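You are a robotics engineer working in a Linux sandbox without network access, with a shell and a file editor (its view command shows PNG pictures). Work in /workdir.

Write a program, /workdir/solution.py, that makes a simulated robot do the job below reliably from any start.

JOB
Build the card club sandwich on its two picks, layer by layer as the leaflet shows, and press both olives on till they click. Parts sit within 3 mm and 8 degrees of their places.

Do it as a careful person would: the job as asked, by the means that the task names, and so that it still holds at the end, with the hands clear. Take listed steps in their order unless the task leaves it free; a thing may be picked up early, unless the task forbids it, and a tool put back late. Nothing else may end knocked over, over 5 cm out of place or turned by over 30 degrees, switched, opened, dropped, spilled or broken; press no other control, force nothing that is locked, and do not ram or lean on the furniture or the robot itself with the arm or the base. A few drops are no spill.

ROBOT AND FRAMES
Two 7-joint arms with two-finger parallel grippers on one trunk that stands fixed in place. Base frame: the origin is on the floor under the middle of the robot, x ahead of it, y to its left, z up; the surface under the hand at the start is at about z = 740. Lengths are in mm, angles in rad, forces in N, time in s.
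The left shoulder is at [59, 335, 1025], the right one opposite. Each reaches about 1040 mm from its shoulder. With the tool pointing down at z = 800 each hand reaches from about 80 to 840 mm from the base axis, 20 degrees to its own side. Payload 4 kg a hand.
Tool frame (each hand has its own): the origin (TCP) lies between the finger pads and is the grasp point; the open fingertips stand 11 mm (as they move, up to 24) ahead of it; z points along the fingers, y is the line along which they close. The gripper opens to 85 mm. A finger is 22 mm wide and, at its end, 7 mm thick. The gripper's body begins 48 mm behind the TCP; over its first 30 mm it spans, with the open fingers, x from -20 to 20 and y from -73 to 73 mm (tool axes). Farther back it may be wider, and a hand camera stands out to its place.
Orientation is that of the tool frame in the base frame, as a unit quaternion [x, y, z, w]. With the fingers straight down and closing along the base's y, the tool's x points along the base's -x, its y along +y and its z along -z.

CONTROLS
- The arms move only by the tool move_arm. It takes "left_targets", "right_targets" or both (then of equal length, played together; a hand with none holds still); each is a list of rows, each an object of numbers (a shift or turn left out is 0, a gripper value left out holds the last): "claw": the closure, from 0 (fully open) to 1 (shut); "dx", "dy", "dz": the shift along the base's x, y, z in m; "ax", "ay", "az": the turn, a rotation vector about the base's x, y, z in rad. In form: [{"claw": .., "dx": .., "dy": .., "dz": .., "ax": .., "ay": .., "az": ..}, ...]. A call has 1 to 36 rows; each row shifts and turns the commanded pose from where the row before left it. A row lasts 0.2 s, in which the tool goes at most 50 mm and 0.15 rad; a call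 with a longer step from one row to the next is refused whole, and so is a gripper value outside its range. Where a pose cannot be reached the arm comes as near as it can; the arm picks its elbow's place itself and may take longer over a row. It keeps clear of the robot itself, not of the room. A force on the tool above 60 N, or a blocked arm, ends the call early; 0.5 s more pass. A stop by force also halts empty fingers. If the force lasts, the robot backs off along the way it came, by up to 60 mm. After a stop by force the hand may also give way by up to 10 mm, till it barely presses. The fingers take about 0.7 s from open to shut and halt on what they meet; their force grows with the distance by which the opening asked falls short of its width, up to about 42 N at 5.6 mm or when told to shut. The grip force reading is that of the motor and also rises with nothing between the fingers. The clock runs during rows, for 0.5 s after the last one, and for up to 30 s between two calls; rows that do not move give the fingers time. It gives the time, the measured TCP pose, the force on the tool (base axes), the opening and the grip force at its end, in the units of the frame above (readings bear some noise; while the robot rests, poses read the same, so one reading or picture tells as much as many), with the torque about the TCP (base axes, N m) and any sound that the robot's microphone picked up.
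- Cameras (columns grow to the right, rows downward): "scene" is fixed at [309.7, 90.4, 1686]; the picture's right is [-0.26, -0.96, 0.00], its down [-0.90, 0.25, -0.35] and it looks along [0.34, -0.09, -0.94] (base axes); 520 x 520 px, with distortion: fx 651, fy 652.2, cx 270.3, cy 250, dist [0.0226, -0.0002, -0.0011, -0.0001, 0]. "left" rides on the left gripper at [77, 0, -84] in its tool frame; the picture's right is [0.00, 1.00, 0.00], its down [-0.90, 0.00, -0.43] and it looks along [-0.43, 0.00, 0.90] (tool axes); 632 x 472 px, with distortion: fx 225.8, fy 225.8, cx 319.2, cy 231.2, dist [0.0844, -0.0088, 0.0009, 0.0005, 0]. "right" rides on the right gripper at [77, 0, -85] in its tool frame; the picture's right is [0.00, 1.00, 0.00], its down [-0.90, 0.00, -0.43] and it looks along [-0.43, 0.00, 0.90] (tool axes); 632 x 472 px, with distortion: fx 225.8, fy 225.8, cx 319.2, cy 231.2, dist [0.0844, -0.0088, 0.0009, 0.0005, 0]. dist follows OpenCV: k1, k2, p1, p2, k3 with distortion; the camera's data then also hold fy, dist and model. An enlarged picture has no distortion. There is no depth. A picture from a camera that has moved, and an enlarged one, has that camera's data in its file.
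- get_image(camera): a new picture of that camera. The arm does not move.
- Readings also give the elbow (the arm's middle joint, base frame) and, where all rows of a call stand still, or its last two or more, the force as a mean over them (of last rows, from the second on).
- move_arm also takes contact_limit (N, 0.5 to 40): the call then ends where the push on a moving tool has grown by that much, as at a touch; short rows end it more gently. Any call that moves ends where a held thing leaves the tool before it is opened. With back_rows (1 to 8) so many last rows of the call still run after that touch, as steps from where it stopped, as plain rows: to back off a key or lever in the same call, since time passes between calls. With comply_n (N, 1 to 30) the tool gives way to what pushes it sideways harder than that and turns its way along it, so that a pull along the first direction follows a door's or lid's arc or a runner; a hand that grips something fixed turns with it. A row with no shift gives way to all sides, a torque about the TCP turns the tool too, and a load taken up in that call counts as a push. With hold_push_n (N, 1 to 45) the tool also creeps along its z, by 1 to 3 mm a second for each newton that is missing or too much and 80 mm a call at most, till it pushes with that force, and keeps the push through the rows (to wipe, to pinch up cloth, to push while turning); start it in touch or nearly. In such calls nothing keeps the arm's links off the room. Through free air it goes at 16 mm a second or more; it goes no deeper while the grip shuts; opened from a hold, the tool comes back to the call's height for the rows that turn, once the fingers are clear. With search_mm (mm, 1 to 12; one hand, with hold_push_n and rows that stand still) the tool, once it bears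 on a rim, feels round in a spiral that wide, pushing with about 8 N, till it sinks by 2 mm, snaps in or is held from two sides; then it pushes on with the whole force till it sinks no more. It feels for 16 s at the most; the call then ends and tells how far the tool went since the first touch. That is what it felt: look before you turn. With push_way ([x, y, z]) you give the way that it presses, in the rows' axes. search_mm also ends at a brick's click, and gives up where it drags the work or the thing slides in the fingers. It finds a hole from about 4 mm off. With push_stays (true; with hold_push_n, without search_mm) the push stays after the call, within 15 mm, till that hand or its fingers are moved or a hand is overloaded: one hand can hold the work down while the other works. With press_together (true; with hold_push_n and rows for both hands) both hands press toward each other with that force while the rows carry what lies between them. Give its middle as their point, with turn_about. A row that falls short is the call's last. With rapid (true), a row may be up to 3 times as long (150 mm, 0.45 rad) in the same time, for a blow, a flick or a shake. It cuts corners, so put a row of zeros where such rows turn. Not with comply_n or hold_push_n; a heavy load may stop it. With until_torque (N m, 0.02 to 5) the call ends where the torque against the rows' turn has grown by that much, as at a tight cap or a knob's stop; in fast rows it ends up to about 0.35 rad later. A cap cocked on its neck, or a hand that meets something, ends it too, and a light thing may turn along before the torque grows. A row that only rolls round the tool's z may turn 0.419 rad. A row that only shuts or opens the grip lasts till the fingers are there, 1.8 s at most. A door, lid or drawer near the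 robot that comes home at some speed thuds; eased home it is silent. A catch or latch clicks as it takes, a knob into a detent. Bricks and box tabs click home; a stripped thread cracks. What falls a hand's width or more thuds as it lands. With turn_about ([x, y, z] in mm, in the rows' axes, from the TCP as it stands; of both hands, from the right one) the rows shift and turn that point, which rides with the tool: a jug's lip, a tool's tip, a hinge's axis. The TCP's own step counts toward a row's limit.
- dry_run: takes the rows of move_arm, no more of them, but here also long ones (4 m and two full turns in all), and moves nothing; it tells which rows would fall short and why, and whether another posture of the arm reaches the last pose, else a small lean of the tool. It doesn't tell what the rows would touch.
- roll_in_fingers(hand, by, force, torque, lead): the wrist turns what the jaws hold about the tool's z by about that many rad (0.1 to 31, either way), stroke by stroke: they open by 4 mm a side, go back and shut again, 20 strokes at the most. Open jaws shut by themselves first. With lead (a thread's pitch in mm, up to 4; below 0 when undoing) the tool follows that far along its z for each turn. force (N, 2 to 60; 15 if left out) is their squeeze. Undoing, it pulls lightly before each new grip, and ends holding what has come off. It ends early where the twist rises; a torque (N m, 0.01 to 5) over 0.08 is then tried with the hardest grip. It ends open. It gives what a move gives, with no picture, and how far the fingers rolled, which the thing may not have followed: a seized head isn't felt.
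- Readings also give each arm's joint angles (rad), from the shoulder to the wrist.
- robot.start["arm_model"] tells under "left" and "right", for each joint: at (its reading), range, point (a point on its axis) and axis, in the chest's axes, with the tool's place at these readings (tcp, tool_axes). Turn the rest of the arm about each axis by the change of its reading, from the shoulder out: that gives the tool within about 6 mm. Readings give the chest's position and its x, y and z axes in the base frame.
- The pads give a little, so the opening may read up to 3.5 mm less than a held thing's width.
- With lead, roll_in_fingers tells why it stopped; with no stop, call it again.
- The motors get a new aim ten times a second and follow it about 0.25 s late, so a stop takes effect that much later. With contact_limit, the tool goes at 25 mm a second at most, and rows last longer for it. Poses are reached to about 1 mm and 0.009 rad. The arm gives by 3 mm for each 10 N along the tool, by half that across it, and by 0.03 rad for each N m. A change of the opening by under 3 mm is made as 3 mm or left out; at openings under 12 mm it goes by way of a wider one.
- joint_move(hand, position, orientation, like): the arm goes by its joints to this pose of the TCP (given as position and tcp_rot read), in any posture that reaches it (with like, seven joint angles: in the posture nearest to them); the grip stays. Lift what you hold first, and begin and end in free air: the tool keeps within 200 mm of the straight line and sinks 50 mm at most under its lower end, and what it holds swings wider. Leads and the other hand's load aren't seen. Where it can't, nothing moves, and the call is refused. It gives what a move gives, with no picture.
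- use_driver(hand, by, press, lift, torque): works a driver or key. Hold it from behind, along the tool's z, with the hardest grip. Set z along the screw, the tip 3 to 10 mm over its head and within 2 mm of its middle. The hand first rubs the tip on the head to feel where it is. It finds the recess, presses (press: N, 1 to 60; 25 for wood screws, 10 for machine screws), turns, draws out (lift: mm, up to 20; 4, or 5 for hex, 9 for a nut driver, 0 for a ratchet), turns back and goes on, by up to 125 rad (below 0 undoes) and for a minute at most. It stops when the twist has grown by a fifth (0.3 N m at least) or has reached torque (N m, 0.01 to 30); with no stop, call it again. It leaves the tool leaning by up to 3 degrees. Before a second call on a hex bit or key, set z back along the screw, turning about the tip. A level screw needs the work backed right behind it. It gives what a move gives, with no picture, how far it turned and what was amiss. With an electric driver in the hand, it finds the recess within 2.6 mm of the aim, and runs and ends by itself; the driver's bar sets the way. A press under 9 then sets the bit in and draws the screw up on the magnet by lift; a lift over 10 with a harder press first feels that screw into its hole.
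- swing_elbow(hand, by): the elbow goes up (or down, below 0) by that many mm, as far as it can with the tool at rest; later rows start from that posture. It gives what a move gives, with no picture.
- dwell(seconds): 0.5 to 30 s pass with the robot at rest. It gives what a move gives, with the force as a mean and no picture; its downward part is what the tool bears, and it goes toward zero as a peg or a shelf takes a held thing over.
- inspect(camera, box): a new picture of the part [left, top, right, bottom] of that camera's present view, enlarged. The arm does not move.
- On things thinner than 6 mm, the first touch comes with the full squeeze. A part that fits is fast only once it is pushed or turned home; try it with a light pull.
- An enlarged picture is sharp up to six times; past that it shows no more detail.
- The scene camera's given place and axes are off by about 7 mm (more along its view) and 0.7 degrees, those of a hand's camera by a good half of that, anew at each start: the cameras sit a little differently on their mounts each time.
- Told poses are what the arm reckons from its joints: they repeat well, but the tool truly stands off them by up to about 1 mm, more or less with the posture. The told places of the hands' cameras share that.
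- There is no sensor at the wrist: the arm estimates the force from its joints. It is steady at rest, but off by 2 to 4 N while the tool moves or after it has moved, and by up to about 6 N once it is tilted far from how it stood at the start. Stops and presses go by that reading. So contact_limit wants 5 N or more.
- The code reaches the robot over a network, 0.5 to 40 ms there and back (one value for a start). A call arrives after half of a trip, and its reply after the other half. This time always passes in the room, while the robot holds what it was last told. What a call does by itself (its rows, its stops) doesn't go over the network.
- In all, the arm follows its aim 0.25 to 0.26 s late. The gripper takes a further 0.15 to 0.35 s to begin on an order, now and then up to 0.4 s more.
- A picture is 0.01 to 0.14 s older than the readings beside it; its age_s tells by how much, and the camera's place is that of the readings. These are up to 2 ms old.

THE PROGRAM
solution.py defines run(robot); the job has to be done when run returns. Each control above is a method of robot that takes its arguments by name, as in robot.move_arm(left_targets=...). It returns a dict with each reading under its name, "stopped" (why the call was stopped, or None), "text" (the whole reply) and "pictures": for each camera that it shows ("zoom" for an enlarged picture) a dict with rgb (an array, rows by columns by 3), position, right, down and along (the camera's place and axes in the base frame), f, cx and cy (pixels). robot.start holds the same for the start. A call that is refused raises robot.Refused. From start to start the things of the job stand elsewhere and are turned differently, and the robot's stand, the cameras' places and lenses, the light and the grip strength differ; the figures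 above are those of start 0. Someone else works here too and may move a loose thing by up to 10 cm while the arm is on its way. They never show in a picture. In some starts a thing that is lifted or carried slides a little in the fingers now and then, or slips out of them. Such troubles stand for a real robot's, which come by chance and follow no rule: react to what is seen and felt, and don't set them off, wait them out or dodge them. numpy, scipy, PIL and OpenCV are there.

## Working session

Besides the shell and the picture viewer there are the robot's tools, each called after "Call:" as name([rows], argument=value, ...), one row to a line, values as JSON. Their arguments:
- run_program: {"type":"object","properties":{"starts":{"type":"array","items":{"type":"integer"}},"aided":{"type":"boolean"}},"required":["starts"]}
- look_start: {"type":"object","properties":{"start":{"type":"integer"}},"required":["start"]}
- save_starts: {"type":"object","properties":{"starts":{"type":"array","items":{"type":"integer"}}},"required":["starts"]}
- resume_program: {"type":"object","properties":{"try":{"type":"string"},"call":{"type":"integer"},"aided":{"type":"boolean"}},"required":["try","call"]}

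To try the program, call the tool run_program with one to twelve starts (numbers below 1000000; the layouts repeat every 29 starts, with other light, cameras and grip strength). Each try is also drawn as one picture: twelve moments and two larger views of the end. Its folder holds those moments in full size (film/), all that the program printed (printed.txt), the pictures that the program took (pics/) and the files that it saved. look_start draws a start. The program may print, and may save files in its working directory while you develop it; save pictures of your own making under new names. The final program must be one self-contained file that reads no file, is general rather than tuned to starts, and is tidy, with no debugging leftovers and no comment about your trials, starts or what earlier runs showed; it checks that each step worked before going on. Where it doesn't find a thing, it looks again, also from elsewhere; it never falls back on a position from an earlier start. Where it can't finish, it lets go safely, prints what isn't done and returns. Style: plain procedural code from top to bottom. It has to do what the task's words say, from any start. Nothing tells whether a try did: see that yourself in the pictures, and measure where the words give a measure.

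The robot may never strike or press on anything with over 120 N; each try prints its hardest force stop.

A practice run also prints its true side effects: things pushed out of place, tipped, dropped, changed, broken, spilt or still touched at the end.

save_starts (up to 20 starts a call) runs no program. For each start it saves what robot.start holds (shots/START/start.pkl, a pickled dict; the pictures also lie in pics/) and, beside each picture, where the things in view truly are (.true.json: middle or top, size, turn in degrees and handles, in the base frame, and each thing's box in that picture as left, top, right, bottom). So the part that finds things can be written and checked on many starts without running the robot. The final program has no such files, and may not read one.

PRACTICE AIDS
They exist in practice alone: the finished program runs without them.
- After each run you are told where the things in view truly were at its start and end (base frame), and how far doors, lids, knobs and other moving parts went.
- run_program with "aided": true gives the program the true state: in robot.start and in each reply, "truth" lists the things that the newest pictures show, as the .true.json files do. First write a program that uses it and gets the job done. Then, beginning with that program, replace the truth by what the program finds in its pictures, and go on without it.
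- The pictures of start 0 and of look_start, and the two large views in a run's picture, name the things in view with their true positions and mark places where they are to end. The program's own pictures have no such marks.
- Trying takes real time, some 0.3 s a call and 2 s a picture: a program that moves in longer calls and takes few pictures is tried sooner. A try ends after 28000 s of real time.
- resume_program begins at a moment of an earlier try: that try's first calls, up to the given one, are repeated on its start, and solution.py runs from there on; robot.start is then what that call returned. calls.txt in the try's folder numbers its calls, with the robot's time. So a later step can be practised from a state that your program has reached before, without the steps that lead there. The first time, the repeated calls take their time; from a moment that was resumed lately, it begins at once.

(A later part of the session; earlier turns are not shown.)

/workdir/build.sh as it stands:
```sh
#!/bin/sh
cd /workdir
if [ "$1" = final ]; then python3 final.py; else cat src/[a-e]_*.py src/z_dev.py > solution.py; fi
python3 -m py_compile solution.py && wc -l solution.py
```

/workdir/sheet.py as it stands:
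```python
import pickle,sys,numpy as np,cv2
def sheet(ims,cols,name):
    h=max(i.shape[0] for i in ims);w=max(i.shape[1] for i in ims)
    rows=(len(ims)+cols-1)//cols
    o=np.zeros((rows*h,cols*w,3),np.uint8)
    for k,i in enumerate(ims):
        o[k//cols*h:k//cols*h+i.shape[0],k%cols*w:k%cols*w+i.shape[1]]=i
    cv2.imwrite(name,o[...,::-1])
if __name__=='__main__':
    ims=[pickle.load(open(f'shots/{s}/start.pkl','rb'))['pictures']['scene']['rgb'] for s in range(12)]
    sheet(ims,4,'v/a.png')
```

Call:
run_program(starts=[600775,687149,704626,217275,29532,715763,473098,277967,825476,782109,534226,432124], aided=false)

```text
start 600775: the program ran to its end; ended at 487 s after 279 calls; force stops 0; side effects: none; picture: runs/035_start600775/film.png
truly, at the start (base frame, mm): sandwich board with two picks middle [693.0, -9.0, 788.0], turned -90.0 degrees; card lettuce leaf middle [753.0, -259.0, 755.0], turned -82.0 degrees; card tomato round middle [648.0, 141.0, 756.0], turned -102.0 degrees; card onion round middle [648.0, -159.0, 755.0], turned -75.0 degrees; pale card toast middle [753.0, 241.0, 757.0], turned -96.0 degrees; thick card ham middle [648.0, -259.0, 755.0], turned -80.0 degrees; thick card cheese middle [753.0, 141.0, 755.0], turned -104.0 degrees; seeded card toast middle [648.0, 241.0, 757.0], turned -85.0 degrees; wooden olive middle [804.0, -144.0, 754.0], turned 7.0 degrees; wooden olive middle [722.0, -178.0, 754.0], turned 112.0 degrees; sandwich project tray middle [693.0, -9.0, 748.0], turned -90.0 degrees
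truly, at the end (base frame, mm): sandwich board with two picks middle [695.0, -10.0, 788.0], turned -89.0 degrees; card lettuce leaf middle [695.0, -10.0, 774.0], turned -89.0 degrees; card tomato round middle [695.0, -10.0, 780.0], turned -90.0 degrees; card onion round middle [695.0, -10.0, 785.0], turned -90.0 degrees; pale card toast middle [696.0, -10.0, 792.0], turned -89.0 degrees; thick card ham middle [695.0, -10.0, 799.0], turned -90.0 degrees; thick card cheese middle [695.0, -10.0, 804.0], turned -88.0 degrees; seeded card toast middle [695.0, -10.0, 811.0], turned -89.0 degrees; wooden olive middle [695.0, 4.0, 830.0], turned -99.0 degrees; wooden olive middle [695.0, -24.0, 830.0], turned -106.0 degrees
The sandwich is built and both olives have clicked.

start 687149: the program ran to its end; ended at 440 s after 261 calls; force stops 0; side effects: none; picture: runs/035_start687149/film.png
truly, at the start (base frame, mm): sandwich board with two picks middle [630.0, -121.0, 788.0], turned -15.0 degrees; card lettuce leaf middle [705.0, -390.0, 755.0], turned -82.0 degrees; card tomato round middle [600.0, 10.0, 756.0], turned -102.0 degrees; card onion round middle [600.0, -290.0, 755.0], turned -75.0 degrees; pale card toast middle [705.0, 110.0, 757.0], turned -96.0 degrees; thick card ham middle [600.0, -390.0, 755.0], turned -80.0 degrees; thick card cheese middle [705.0, 10.0, 755.0], turned -104.0 degrees; seeded card toast middle [600.0, 110.0, 757.0], turned -85.0 degrees; wooden olive middle [674.0, -301.0, 754.0], turned -115.0 degrees; wooden olive middle [729.0, -317.0, 754.0], turned -18.0 degrees; sandwich project tray middle [645.0, -140.0, 748.0], turned -90.0 degrees
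truly, at the end (base frame, mm): sandwich board with two picks middle [630.0, -120.0, 788.0], turned -15.0 degrees; card lettuce leaf middle [630.0, -120.0, 774.0], turned -15.0 degrees; card tomato round middle [630.0, -119.0, 780.0], turned -15.0 degrees; card onion round middle [630.0, -119.0, 785.0], turned -15.0 degrees; pale card toast middle [630.0, -119.0, 792.0], turned -15.0 degrees; thick card ham middle [631.0, -119.0, 799.0], turned -15.0 degrees; thick card cheese middle [631.0, -119.0, 804.0], turned -15.0 degrees; seeded card toast middle [630.0, -120.0, 811.0], turned -15.0 degrees; wooden olive middle [617.0, -116.0, 830.0], turned 133.0 degrees; wooden olive middle [644.0, -124.0, 830.0], turned -91.0 degrees
The sandwich is built and both olives have clicked.

start 704626: the program ran to its end; ended at 831 s after 453 calls; force stops 0; side effects: none; picture: runs/035_start704626/film.png
truly, at the start (base frame, mm): sandwich board with two picks middle [645.0, -40.0, 788.0], turned -90.0 degrees; card lettuce leaf middle [705.0, -290.0, 755.0], turned -82.0 degrees; card tomato round middle [600.0, 110.0, 756.0], turned -102.0 degrees; card onion round middle [600.0, -190.0, 755.0], turned -75.0 degrees; pale card toast middle [705.0, 210.0, 757.0], turned -96.0 degrees; thick card ham middle [600.0, -290.0, 755.0], turned -80.0 degrees; thick card cheese middle [705.0, 110.0, 755.0], turned -104.0 degrees; seeded card toast middle [600.0, 210.0, 757.0], turned -85.0 degrees; wooden olive middle [798.0, -165.0, 749.0], turned -28.0 degrees; wooden olive middle [753.0, -213.0, 754.0], turned -155.0 degrees; sandwich project tray middle [645.0, -40.0, 748.0], turned -90.0 degrees
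truly, at the end (base frame, mm): sandwich board with two picks middle [645.0, -40.0, 788.0], turned -90.0 degrees; card lettuce leaf middle [645.0, -40.0, 774.0], turned -90.0 degrees; card tomato round middle [645.0, -40.0, 780.0], turned -90.0 degrees; card onion round middle [644.0, -40.0, 785.0], turned -90.0 degrees; pale card toast middle [644.0, -40.0, 792.0], turned -90.0 degrees; thick card ham middle [644.0, -40.0, 799.0], turned -90.0 degrees; thick card cheese middle [644.0, -40.0, 804.0], turned -91.0 degrees; seeded card toast middle [644.0, -40.0, 811.0], turned -91.0 degrees; wooden olive middle [644.0, -49.0, 836.0], turned -52.0 degrees; wooden olive middle [644.0, -26.0, 830.0], turned 154.0 degrees
Not done: second olive

start 217275: the program ran to its end; ended at 507 s after 263 calls; force stops 0; side effects: none; picture: runs/035_start217275/film.png
truly, at the start (base frame, mm): sandwich board with two picks middle [618.0, -59.0, 788.0], turned 83.0 degrees; card lettuce leaf middle [705.0, -290.0, 755.0], turned -82.0 degrees; card tomato round middle [600.0, 110.0, 756.0], turned -102.0 degrees; card onion round middle [600.0, -190.0, 755.0], turned -75.0 degrees; pale card toast middle [705.0, 210.0, 757.0], turned -96.0 degrees; thick card ham middle [600.0, -290.0, 755.0], turned -80.0 degrees; thick card cheese middle [705.0, 110.0, 755.0], turned -104.0 degrees; seeded card toast middle [600.0, 210.0, 757.0], turned -85.0 degrees; wooden olive middle [766.0, -174.0, 754.0], turned 136.0 degrees; wooden olive middle [722.0, -222.0, 754.0], turned -105.0 degrees; sandwich project tray middle [645.0, -40.0, 748.0], turned -90.0 degrees; club sandwich leaflet middle [909.0, -18.0, 873.0], turned -93.0 degrees
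truly, at the end (base frame, mm): sandwich board with two picks middle [619.0, -61.0, 788.0], turned 82.0 degrees; card lettuce leaf middle [619.0, -60.0, 774.0], turned 83.0 degrees; card tomato round middle [619.0, -61.0, 780.0], turned 83.0 degrees; card onion round middle [619.0, -61.0, 785.0], turned 83.0 degrees; pale card toast middle [619.0, -61.0, 792.0], turned 83.0 degrees; thick card ham middle [619.0, -61.0, 799.0], turned 82.0 degrees; thick card cheese middle [619.0, -61.0, 804.0], turned 82.0 degrees; seeded card toast middle [619.0, -60.0, 811.0], turned 83.0 degrees; wooden olive middle [621.0, -47.0, 830.0], turned 145.0 degrees; wooden olive middle [617.0, -74.0, 830.0], turned -69.0 degrees
The sandwich is built and both olives have clicked.

start 29532: the program ran to its end; ended at 452 s after 261 calls; force stops 0; side effects: none; picture: runs/035_start29532/film.png
truly, at the start (base frame, mm): sandwich board with two picks middle [653.0, -15.0, 788.0], turned -13.0 degrees; card lettuce leaf middle [711.0, -283.0, 755.0], turned -81.0 degrees; card tomato round middle [599.0, 114.0, 756.0], turned -101.0 degrees; card onion round middle [604.0, -185.0, 755.0], turned -74.0 degrees; pale card toast middle [702.0, 216.0, 757.0], turned -95.0 degrees; thick card ham middle [606.0, -285.0, 755.0], turned -79.0 degrees; thick card cheese middle [704.0, 116.0, 755.0], turned -103.0 degrees; seeded card toast middle [597.0, 214.0, 757.0], turned -84.0 degrees; wooden olive middle [723.0, -132.0, 754.0], turned -83.0 degrees; wooden olive middle [747.0, -184.0, 754.0], turned 147.0 degrees; sandwich project tray middle [646.0, -35.0, 748.0], turned -89.0 degrees
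truly, at the end (base frame, mm): sandwich board with two picks middle [653.0, -14.0, 788.0], turned -13.0 degrees; card lettuce leaf middle [653.0, -15.0, 774.0], turned -13.0 degrees; card tomato round middle [653.0, -15.0, 780.0], turned -13.0 degrees; card onion round middle [653.0, -14.0, 785.0], turned -14.0 degrees; pale card toast middle [653.0, -14.0, 792.0], turned -14.0 degrees; thick card ham middle [653.0, -14.0, 799.0], turned -13.0 degrees; thick card cheese middle [653.0, -14.0, 804.0], turned -13.0 degrees; seeded card toast middle [653.0, -15.0, 811.0], turned -12.0 degrees; wooden olive middle [640.0, -11.0, 830.0], turned 154.0 degrees; wooden olive middle [667.0, -18.0, 830.0], turned -66.0 degrees
The sandwich is built and both olives have clicked.

start 715763: the program ran to its end; ended at 460 s after 271 calls; force stops 0; side effects: none; picture: runs/035_start715763/film.png
truly, at the start (base frame, mm): sandwich board with two picks middle [647.0, -58.0, 788.0], turned -90.0 degrees; card lettuce leaf middle [709.0, -308.0, 755.0], turned -82.0 degrees; card tomato round middle [602.0, 92.0, 756.0], turned -102.0 degrees; card onion round middle [603.0, -208.0, 755.0], turned -75.0 degrees; pale card toast middle [706.0, 192.0, 757.0], turned -96.0 degrees; thick card ham middle [604.0, -308.0, 755.0], turned -80.0 degrees; thick card cheese middle [707.0, 92.0, 755.0], turned -104.0 degrees; seeded card toast middle [601.0, 192.0, 757.0], turned -85.0 degrees; wooden olive middle [745.0, -88.0, 754.0], turned 162.0 degrees; wooden olive middle [687.0, -203.0, 754.0], turned 38.0 degrees; sandwich project tray middle [647.0, -58.0, 748.0], turned -90.0 degrees
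truly, at the end (base frame, mm): sandwich board with two picks middle [649.0, -58.0, 788.0], turned -90.0 degrees; card lettuce leaf middle [649.0, -57.0, 774.0], turned -90.0 degrees; card tomato round middle [649.0, -58.0, 780.0], turned -90.0 degrees; card onion round middle [649.0, -58.0, 785.0], turned -90.0 degrees; pale card toast middle [649.0, -58.0, 792.0], turned -90.0 degrees; thick card ham middle [649.0, -58.0, 799.0], turned -90.0 degrees; thick card cheese middle [649.0, -57.0, 804.0], turned -90.0 degrees; seeded card toast middle [648.0, -57.0, 811.0], turned -89.0 degrees; wooden olive middle [649.0, -44.0, 830.0], turned 178.0 degrees; wooden olive middle [649.0, -72.0, 830.0], turned -81.0 degrees
The sandwich is built and both olives have clicked.

start 473098: the program ran to its end; ended at 510 s after 275 calls; force stops 0; side effects: none; picture: runs/035_start473098/film.png
truly, at the start (base frame, mm): sandwich board with two picks middle [617.0, -132.0, 788.0], turned 175.0 degrees; card lettuce leaf middle [705.0, -390.0, 755.0], turned -82.0 degrees; card tomato round middle [600.0, 10.0, 756.0], turned -102.0 degrees; card onion round middle [600.0, -290.0, 755.0], turned -75.0 degrees; pale card toast middle [705.0, 110.0, 757.0], turned -96.0 degrees; thick card ham middle [600.0, -390.0, 755.0], turned -80.0 degrees; thick card cheese middle [705.0, 10.0, 755.0], turned -104.0 degrees; seeded card toast middle [600.0, 110.0, 757.0], turned -85.0 degrees; wooden olive middle [801.0, -233.0, 749.0], turned -95.0 degrees; wooden olive middle [680.0, -257.0, 754.0], turned 79.0 degrees; sandwich project tray middle [645.0, -140.0, 748.0], turned -90.0 degrees
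truly, at the end (base frame, mm): sandwich board with two picks middle [618.0, -131.0, 788.0], turned 175.0 degrees; card lettuce leaf middle [619.0, -131.0, 774.0], turned 175.0 degrees; card tomato round middle [618.0, -131.0, 780.0], turned 175.0 degrees; card onion round middle [618.0, -131.0, 785.0], turned 175.0 degrees; pale card toast middle [618.0, -131.0, 792.0], turned 175.0 degrees; thick card ham middle [618.0, -131.0, 799.0], turned 176.0 degrees; thick card cheese middle [618.0, -131.0, 804.0], turned 175.0 degrees; seeded card toast middle [618.0, -131.0, 811.0], turned 175.0 degrees; wooden olive middle [604.0, -130.0, 830.0], turned -167.0 degrees; wooden olive middle [632.0, -132.0, 830.0], turned -90.0 degrees
The sandwich is built and both olives have clicked.

start 277967: the program ran to its end; ended at 480 s after 279 calls; force stops 0; side effects: none; picture: runs/035_start277967/film.png
truly, at the start (base frame, mm): sandwich board with two picks middle [695.0, 10.0, 788.0], turned -90.0 degrees; card lettuce leaf middle [755.0, -240.0, 755.0], turned -82.0 degrees; card tomato round middle [650.0, 160.0, 756.0], turned -102.0 degrees; card onion round middle [650.0, -140.0, 755.0], turned -75.0 degrees; pale card toast middle [755.0, 260.0, 757.0], turned -96.0 degrees; thick card ham middle [650.0, -240.0, 755.0], turned -80.0 degrees; thick card cheese middle [755.0, 160.0, 755.0], turned -104.0 degrees; seeded card toast middle [650.0, 260.0, 757.0], turned -85.0 degrees; wooden olive middle [819.0, -83.0, 754.0], turned 80.0 degrees; wooden olive middle [739.0, -148.0, 754.0], turned 71.0 degrees; sandwich project tray middle [695.0, 10.0, 748.0], turned -90.0 degrees
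truly, at the end (base frame, mm): sandwich board with two picks middle [693.0, 11.0, 788.0], turned -90.0 degrees; card lettuce leaf middle [692.0, 11.0, 774.0], turned -89.0 degrees; card tomato round middle [692.0, 12.0, 780.0], turned -89.0 degrees; card onion round middle [692.0, 12.0, 785.0], turned -90.0 degrees; pale card toast middle [693.0, 11.0, 792.0], turned -89.0 degrees; thick card ham middle [692.0, 11.0, 799.0], turned -89.0 degrees; thick card cheese middle [693.0, 11.0, 804.0], turned -89.0 degrees; seeded card toast middle [692.0, 11.0, 811.0], turned -89.0 degrees; wooden olive middle [693.0, -3.0, 830.0], turned -105.0 degrees; wooden olive middle [693.0, 25.0, 830.0], turned 148.0 degrees
The sandwich is built and both olives have clicked.

start 825476: the program ran to its end; ended at 475 s after 285 calls; force stops 0; side effects: none; picture: runs/035_start825476/film.png
truly, at the start (base frame, mm): sandwich board with two picks middle [645.0, 60.0, 788.0], turned -90.0 degrees; card lettuce leaf middle [705.0, -190.0, 755.0], turned -82.0 degrees; card tomato round middle [600.0, 210.0, 756.0], turned -102.0 degrees; card onion round middle [600.0, -90.0, 755.0], turned -75.0 degrees; pale card toast middle [705.0, 310.0, 757.0], turned -96.0 degrees; thick card ham middle [600.0, -190.0, 755.0], turned -80.0 degrees; thick card cheese middle [705.0, 210.0, 755.0], turned -104.0 degrees; seeded card toast middle [600.0, 310.0, 757.0], turned -85.0 degrees; wooden olive middle [795.0, -54.0, 749.0], turned -93.0 degrees; wooden olive middle [743.0, -92.0, 754.0], turned -90.0 degrees; sandwich project tray middle [645.0, 60.0, 748.0], turned -90.0 degrees
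truly, at the end (base frame, mm): sandwich board with two picks middle [645.0, 61.0, 788.0], turned -90.0 degrees; card lettuce leaf middle [645.0, 61.0, 774.0], turned -89.0 degrees; card tomato round middle [645.0, 61.0, 780.0], turned -89.0 degrees; card onion round middle [645.0, 62.0, 785.0], turned -89.0 degrees; pale card toast middle [645.0, 61.0, 792.0], turned -90.0 degrees; thick card ham middle [645.0, 61.0, 799.0], turned -90.0 degrees; thick card cheese middle [645.0, 61.0, 804.0], turned -90.0 degrees; seeded card toast middle [645.0, 61.0, 811.0], turned -90.0 degrees; wooden olive middle [645.0, 47.0, 830.0], turned -60.0 degrees; wooden olive middle [645.0, 75.0, 830.0], turned 164.0 degrees
The sandwich is built and both olives have clicked.

start 782109: the program ran to its end; ended at 433 s after 256 calls; force stops 0; side effects: none; picture: runs/035_start782109/film.png
truly, at the start (base frame, mm): sandwich board with two picks middle [676.0, -57.0, 788.0], turned -16.0 degrees; card lettuce leaf middle [705.0, -290.0, 755.0], turned -82.0 degrees; card tomato round middle [600.0, 110.0, 756.0], turned -102.0 degrees; card onion round middle [600.0, -190.0, 755.0], turned -75.0 degrees; pale card toast middle [705.0, 210.0, 757.0], turned -96.0 degrees; thick card ham middle [600.0, -290.0, 755.0], turned -80.0 degrees; thick card cheese middle [705.0, 110.0, 755.0], turned -104.0 degrees; seeded card toast middle [600.0, 210.0, 757.0], turned -85.0 degrees; wooden olive middle [692.0, -161.0, 754.0], turned -122.0 degrees; wooden olive middle [710.0, -220.0, 757.0], turned 90.0 degrees; sandwich project tray middle [645.0, -40.0, 748.0], turned -90.0 degrees
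truly, at the end (base frame, mm): sandwich board with two picks middle [676.0, -57.0, 788.0], turned -16.0 degrees; card lettuce leaf middle [675.0, -57.0, 774.0], turned -16.0 degrees; card tomato round middle [676.0, -56.0, 780.0], turned -16.0 degrees; card onion round middle [676.0, -56.0, 785.0], turned -16.0 degrees; pale card toast middle [675.0, -56.0, 792.0], turned -17.0 degrees; thick card ham middle [675.0, -56.0, 799.0], turned -16.0 degrees; thick card cheese middle [676.0, -56.0, 804.0], turned -15.0 degrees; seeded card toast middle [676.0, -57.0, 811.0], turned -17.0 degrees; wooden olive middle [689.0, -61.0, 830.0], turned 130.0 degrees; wooden olive middle [662.0, -53.0, 830.0], turned 83.0 degrees
The sandwich is built and both olives have clicked.

start 534226: the program ran to its end; ended at 480 s after 273 calls; force stops 0; side effects: none; picture: runs/035_start534226/film.png
truly, at the start (base frame, mm): sandwich board with two picks middle [693.0, -7.0, 788.0], turned -90.0 degrees; card lettuce leaf middle [751.0, -257.0, 755.0], turned -82.0 degrees; card tomato round middle [649.0, 143.0, 756.0], turned -102.0 degrees; card onion round middle [647.0, -157.0, 755.0], turned -75.0 degrees; pale card toast middle [754.0, 243.0, 757.0], turned -96.0 degrees; thick card ham middle [646.0, -257.0, 755.0], turned -80.0 degrees; thick card cheese middle [754.0, 143.0, 755.0], turned -104.0 degrees; seeded card toast middle [649.0, 243.0, 757.0], turned -85.0 degrees; wooden olive middle [737.0, -112.0, 754.0], turned 60.0 degrees; wooden olive middle [794.0, -177.0, 754.0], turned -137.0 degrees; sandwich project tray middle [693.0, -7.0, 748.0], turned -90.0 degrees
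truly, at the end (base frame, mm): sandwich board with two picks middle [762.0, 22.0, 788.0], turned -87.0 degrees; card lettuce leaf middle [762.0, 22.0, 774.0], turned -88.0 degrees; card tomato round middle [762.0, 22.0, 780.0], turned -88.0 degrees; card onion round middle [762.0, 21.0, 785.0], turned -88.0 degrees; pale card toast middle [762.0, 22.0, 792.0], turned -87.0 degrees; thick card ham middle [762.0, 22.0, 799.0], turned -87.0 degrees; thick card cheese middle [762.0, 21.0, 804.0], turned -88.0 degrees; seeded card toast middle [762.0, 22.0, 811.0], turned -87.0 degrees; wooden olive middle [763.0, 8.0, 830.0], turned -132.0 degrees; wooden olive middle [761.0, 36.0, 830.0], turned -172.0 degrees
The sandwich is built and both olives have clicked.

start 432124: the program ran to its end; ended at 481 s after 270 calls; force stops 0; side effects: none; picture: runs/035_start432124/film.png
truly, at the start (base frame, mm): sandwich board with two picks middle [634.0, -44.0, 788.0], turned -135.0 degrees; card lettuce leaf middle [705.0, -290.0, 755.0], turned -82.0 degrees; card tomato round middle [600.0, 110.0, 756.0], turned -102.0 degrees; card onion round middle [600.0, -190.0, 755.0], turned -75.0 degrees; pale card toast middle [705.0, 210.0, 757.0], turned -96.0 degrees; thick card ham middle [600.0, -290.0, 755.0], turned -80.0 degrees; thick card cheese middle [705.0, 110.0, 755.0], turned -104.0 degrees; seeded card toast middle [600.0, 210.0, 757.0], turned -85.0 degrees; wooden olive middle [731.0, -168.0, 754.0], turned -90.0 degrees; wooden olive middle [733.0, -221.0, 754.0], turned -19.0 degrees; sandwich project tray middle [645.0, -40.0, 748.0], turned -90.0 degrees
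truly, at the end (base frame, mm): sandwich board with two picks middle [632.0, -43.0, 788.0], turned -135.0 degrees; card lettuce leaf middle [632.0, -44.0, 774.0], turned -135.0 degrees; card tomato round middle [632.0, -43.0, 780.0], turned -134.0 degrees; card onion round middle [632.0, -43.0, 785.0], turned -136.0 degrees; pale card toast middle [632.0, -43.0, 792.0], turned -136.0 degrees; thick card ham middle [632.0, -43.0, 799.0], turned -136.0 degrees; thick card cheese middle [631.0, -44.0, 804.0], turned -136.0 degrees; seeded card toast middle [632.0, -43.0, 811.0], turned -136.0 degrees; wooden olive middle [622.0, -53.0, 830.0], turned -101.0 degrees; wooden olive middle [642.0, -33.0, 830.0], turned -133.0 degrees
The sandwich is built and both olives have clicked.
```

View /workdir/runs/035_start704626/film.png

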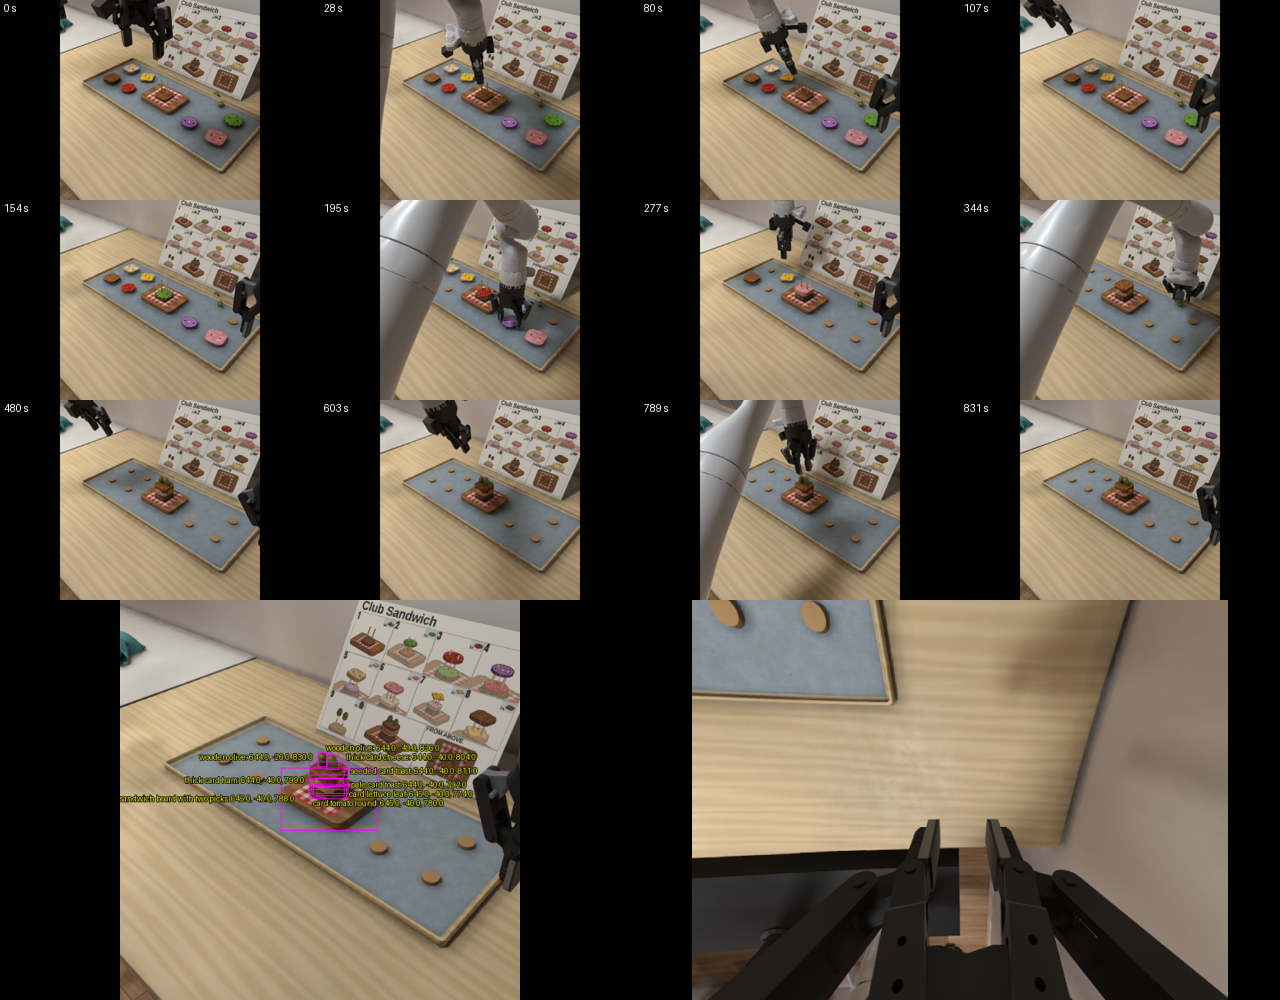

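```bash
cd /workdir && ls runs/035_start704626 runs/035_start704626/pics | head -30; ls runs/035_start704626/pics | wc -l; sed -n 200,460p runs/035_start704626/calls.txt | cut -c1-150 | head -150
```

```text
runs/035_start704626:
calls.txt
film
film.png
pics
printed.txt
solution.py

runs/035_start704626/pics:
000_left.json
000_left.png
000_right.json
000_right.png
000_scene.json
000_scene.png
006_zoom.json
006_zoom.png
007_zoom.json
007_zoom.png
011_zoom.json
011_zoom.png
014_zoom.json
014_zoom.png
017_zoom.json
017_zoom.png
024_zoom.json
024_zoom.png
026_zoom.json
026_zoom.png
030_zoom.json
344
200 338.3 s joint_move
201 342.4 s move_arm
202 342.4 s inspect
203 344.1 s move_arm
204 345.6 s move_arm
205 347.2 s move_arm
206 349.1 s move_arm
207 349.1 s inspect
208 351.2 s joint_move
209 353.3 s joint_move
210 353.3 s inspect
211 356.1 s joint_move
212 358.7 s move_arm
213 358.7 s inspect
214 360.0 s move_arm
215 361.8 s move_arm
216 361.8 s inspect
217 362.7 s move_arm
218 363.8 s move_arm
219 365.3 s move_arm
220 366.7 s move_arm
221 369.2 s joint_move
222 371.6 s joint_move
223 371.6 s inspect
224 371.7 s inspect
225 373.3 s move_arm
226 374.8 s move_arm
227 378.4 s move_arm
228 380.4 s move_arm
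229 382.0 s move_arm
230 389.1 s joint_move
231 393.3 s move_arm
232 393.3 s inspect
233 394.8 s move_arm
234 396.1 s move_arm
235 397.6 s move_arm
236 398.9 s move_arm
237 400.8 s move_arm
238 400.9 s inspect
239 408.4 s joint_move
240 413.1 s move_arm
241 414.9 s move_arm
242 416.4 s move_arm
243 418.3 s move_arm
244 419.9 s move_arm
245 421.7 s joint_move
246 424.0 s joint_move
247 428.0 s move_arm
248 428.0 s inspect
249 429.8 s move_arm
250 431.3 s move_arm
251 432.6 s move_arm
252 434.5 s move_arm
253 434.6 s inspect
254 437.0 s joint_move
255 439.3 s joint_move
256 439.3 s inspect
257 442.0 s joint_move
258 444.6 s move_arm
259 444.6 s inspect
260 446.0 s move_arm
261 447.7 s move_arm
262 447.7 s inspect
263 449.2 s move_arm
264 450.6 s move_arm
265 451.7 s move_arm
266 453.2 s move_arm
267 454.6 s move_arm
268 457.0 s joint_move
269 458.5 s joint_move
270 460.1 s joint_move
271 460.1 s inspect
272 460.2 s inspect
273 471.2 s joint_move
274 471.2 s inspect
275 471.4 s inspect
276 471.6 s inspect
277 476.1 s joint_move
278 479.9 s joint_move
279 479.9 s inspect
280 480.1 s inspect
281 480.3 s inspect
282 484.3 s joint_move
283 487.4 s joint_move
284 487.4 s inspect
285 487.6 s inspect
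286 489.6 s move_arm
287 492.7 s joint_move
288 497.0 s joint_move
289 497.9 s move_arm
290 497.9 s inspect
291 499.0 s move_arm
292 503.2 s joint_move
293 507.6 s joint_move
294 507.6 s inspect
295 507.7 s inspect
296 507.9 s inspect
297 512.4 s joint_move
298 516.2 s joint_move
299 516.2 s inspect
300 516.4 s inspect
301 516.5 s inspect
302 520.5 s joint_move
303 523.7 s joint_move
304 523.7 s inspect
305 523.8 s inspect
306 525.9 s move_arm
307 530.5 s joint_move
308 530.5 s inspect
309 536.5 s joint_move
310 536.5 s inspect
311 536.6 s inspect
312 536.8 s inspect
313 541.3 s joint_move
314 545.1 s joint_move
315 545.1 s inspect
316 545.2 s inspect
317 545.4 s inspect
318 549.4 s joint_move
319 552.5 s joint_move
320 552.6 s inspect
321 552.7 s inspect
322 555.2 s move_arm
323 558.3 s joint_move
324 562.6 s joint_move
325 563.5 s move_arm
326 563.5 s inspect
327 564.6 s move_arm
328 568.9 s joint_move
329 573.2 s joint_move
330 573.2 s inspect
331 573.4 s inspect
332 573.6 s inspect
333 578.0 s joint_move
334 581.9 s joint_move
335 581.9 s inspect
336 582.0 s inspect
337 582.1 s inspect
338 586.1 s joint_move
339 589.3 s joint_move
340 589.3 s inspect
341 589.5 s inspect
342 592.1 s move_arm
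343 596.8 s joint_move
344 596.8 s inspect
345 602.7 s joint_move
346 602.7 s inspect
347 602.9 s inspect
348 603.0 s inspect
349 607.5 s joint_move
```

```bash
cd /workdir && P=runs/035_start704626/pics; cat sh.py | head -20; python3 sh.py 4 0.5 $P/{232,238,248,253,256,259,262,271,272,275,276,290}_zoom.png; sed -n 350,460p runs/035_start704626/calls.txt | awk '{printf "%s:%s ", $1, substr($4,1,1)}'
```

```text
import sys,cv2,numpy as np
from sheet import sheet
cols=int(sys.argv[1]); sc=float(sys.argv[2])
ims=[]
for f in sys.argv[3:]:
    i=cv2.imread(f)[...,::-1].copy()
    if sc!=1: i=cv2.resize(i,None,fx=sc,fy=sc,interpolation=cv2.INTER_AREA if sc<1 else cv2.INTER_CUBIC)
    cv2.putText(i,f.split('/')[-1][:-4],(3,14),0,0.5,(255,255,0),1)
    ims.append(i)
sheet(ims,cols,'v/a.png')
350:j 351:i 352:i 353:i 354:j 355:j 356:i 357:i 358:m 359:j 360:j 361:m 362:i 363:m 364:j 365:j 366:i 367:i 368:i 369:j 370:j 371:i 372:i 373:i 374:j 375:j 376:i 377:i 378:m 379:j 380:j 381:m 382:i 383:m 384:j 385:j 386:i 387:i 388:i 389:m 390:j 391:m 392:i 393:m 394:m 395:j 396:j 397:m 398:i 399:m 400:j 401:j 402:i 403:i 404:i 405:j 406:j 407:i 408:i 409:i 410:j 411:j 412:i 413:i 414:m 415:j 416:j 417:m 418:i 419:m 420:j 421:j 422:i 423:i 424:i 425:j 426:j 427:i 428:i 429:i 430:j 431:j 432:i 433:i 434:m 435:j 436:i 437:j 438:i 439:i 440:i 441:j 442:j 443:i 444:i 445:i 446:j 447:j 448:i 449:i 450:m 451:j 452:i 453:j [ WARN:0@0.006] global loadsave.cpp:275 findDecoder imread_('runs/035_start704626/pics/232_zoom.png'): can't open/read file: check file path/integrity
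Traceback (most recent call last):
  File "/workdir/sh.py", line 6, in <module>
    i=cv2.imread(f)[...,::-1].copy()
      ~~~~~~~~~~~~~^^^^^^^^^^
TypeError: 'NoneType' object is not subscriptable
```

View /workdir/v/a.png

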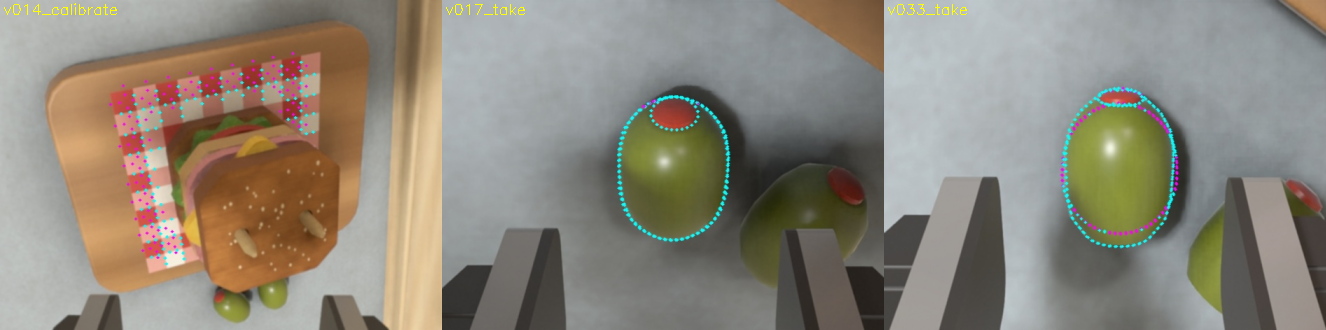

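```bash
cd /workdir && P=runs/035_start704626/pics; ls $P/*zoom.png | sed 's/.*\///; s/_zoom.png//' | tr '\n' ' '; echo; cat $P/007_zoom.json | head -c 600
```

```text
006 007 011 014 017 024 026 030 031 034 037 041 047 051 054 055 056 057 058 062 063 064 065 066 067 072 078 080 083 086 091 097 103 105 107 111 115 121 127 129 131 134 139 145 150 152 154 158 162 168 173 175 178 181 185 191 196 198 200 204 208 212 218 220 222 225 229 235 241 244 247 250 258 259 268 274 285 291 294 297 300 310 311 313 314 315 319 320 321 324 325 330 335 336 337 340 341 342 345 346 349 352 353 354 357 358 359 362 363 368 373 374 375 378 379 380 383 384 387 390 391 392 395 396 397 400 401 406 411 412 413 416 417 418 421 422 428 432 433 434 438 445 449 450 451 454 455 456 459 460 466 470 471 472 475 476 477 480 481 485 487 488 489 492 493 494 497 498 501 
{"position": [583.8, -100.6, 1158.9], "right": [-0.0024, -1.0, 0.0046], "down": [-0.9999, 0.0025, 0.0099], "along": [-0.0099, -0.0045, -0.9999], "f": 1145.9, "cx": 501.0, "cy": 417.5, "age_s": 0.042}
```

```bash
cd /workdir && P=runs/035_start704626/pics; python3 sh.py 4 0.33 $P/{268,274,285,291,294,297,300,310,311,314,315,324}_zoom.png
```

```text
(no output)
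```

View /workdir/v/a.png

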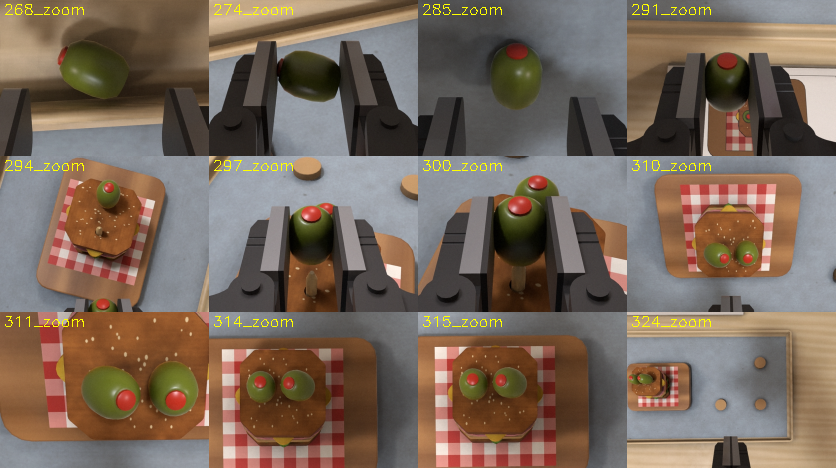

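```bash
cd /workdir && cp solution.py final_035.py && P=runs/035_start704626/pics; python3 sh.py 3 0.7 $P/{291,297,300,311,315,330}_zoom.png; ./build.sh
```

```text
1388 solution.py
```

View /workdir/v/a.png

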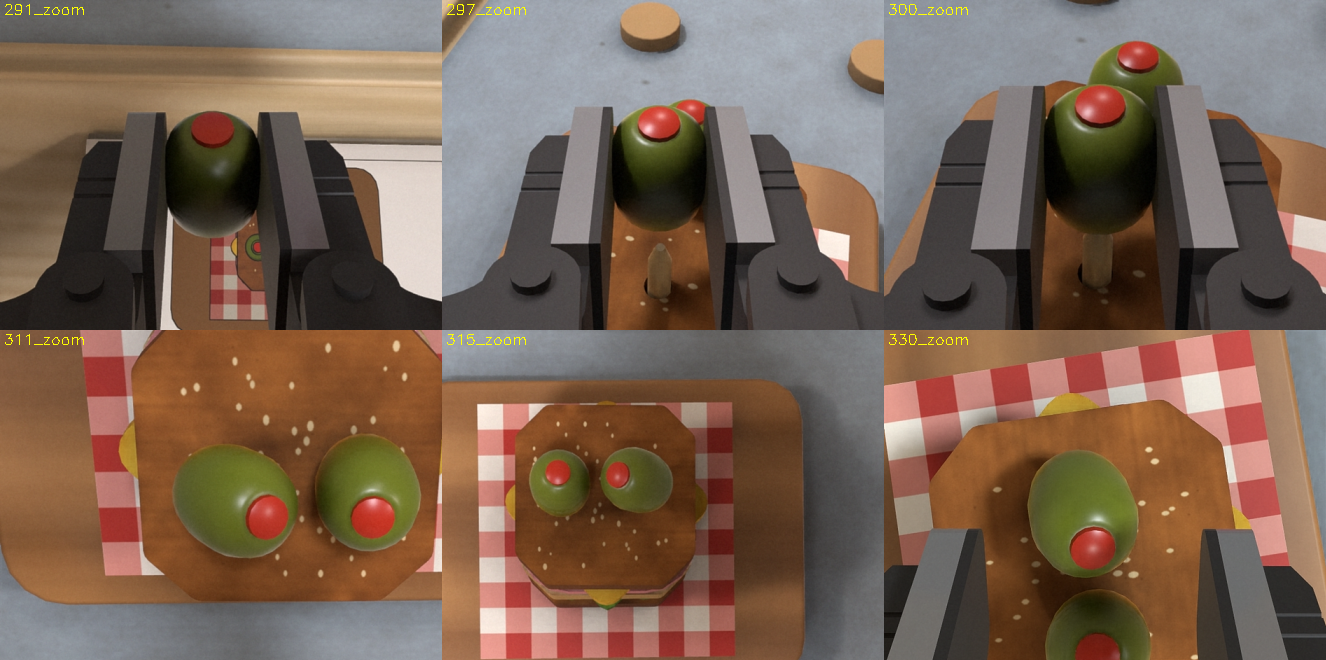

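Call:
run_program(starts=[704626], aided=false)

```text
start 704626: the program ran to its end; ended at 492 s after 286 calls; force stops 0; side effects: none; picture: runs/036_start704626/film.png
truly, at the start (base frame, mm): sandwich board with two picks middle [645.0, -40.0, 788.0], turned -90.0 degrees; card lettuce leaf middle [705.0, -290.0, 755.0], turned -82.0 degrees; card tomato round middle [600.0, 110.0, 756.0], turned -102.0 degrees; card onion round middle [600.0, -190.0, 755.0], turned -75.0 degrees; pale card toast middle [705.0, 210.0, 757.0], turned -96.0 degrees; thick card ham middle [600.0, -290.0, 755.0], turned -80.0 degrees; thick card cheese middle [705.0, 110.0, 755.0], turned -104.0 degrees; seeded card toast middle [600.0, 210.0, 757.0], turned -85.0 degrees; wooden olive middle [798.0, -165.0, 749.0], turned -28.0 degrees; wooden olive middle [753.0, -213.0, 754.0], turned -155.0 degrees; sandwich project tray middle [645.0, -40.0, 748.0], turned -90.0 degrees
truly, at the end (base frame, mm): sandwich board with two picks middle [644.0, -38.0, 788.0], turned -91.0 degrees; card lettuce leaf middle [644.0, -38.0, 774.0], turned -91.0 degrees; card tomato round middle [645.0, -37.0, 780.0], turned -91.0 degrees; card onion round middle [645.0, -38.0, 785.0], turned -91.0 degrees; pale card toast middle [644.0, -37.0, 792.0], turned -91.0 degrees; thick card ham middle [645.0, -37.0, 799.0], turned -91.0 degrees; thick card cheese middle [645.0, -38.0, 804.0], turned -91.0 degrees; seeded card toast middle [644.0, -38.0, 811.0], turned -91.0 degrees; wooden olive middle [644.0, -52.0, 830.0], turned -61.0 degrees; wooden olive middle [644.0, -24.0, 830.0], turned 153.0 degrees
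The sandwich is built and both olives have clicked.
```

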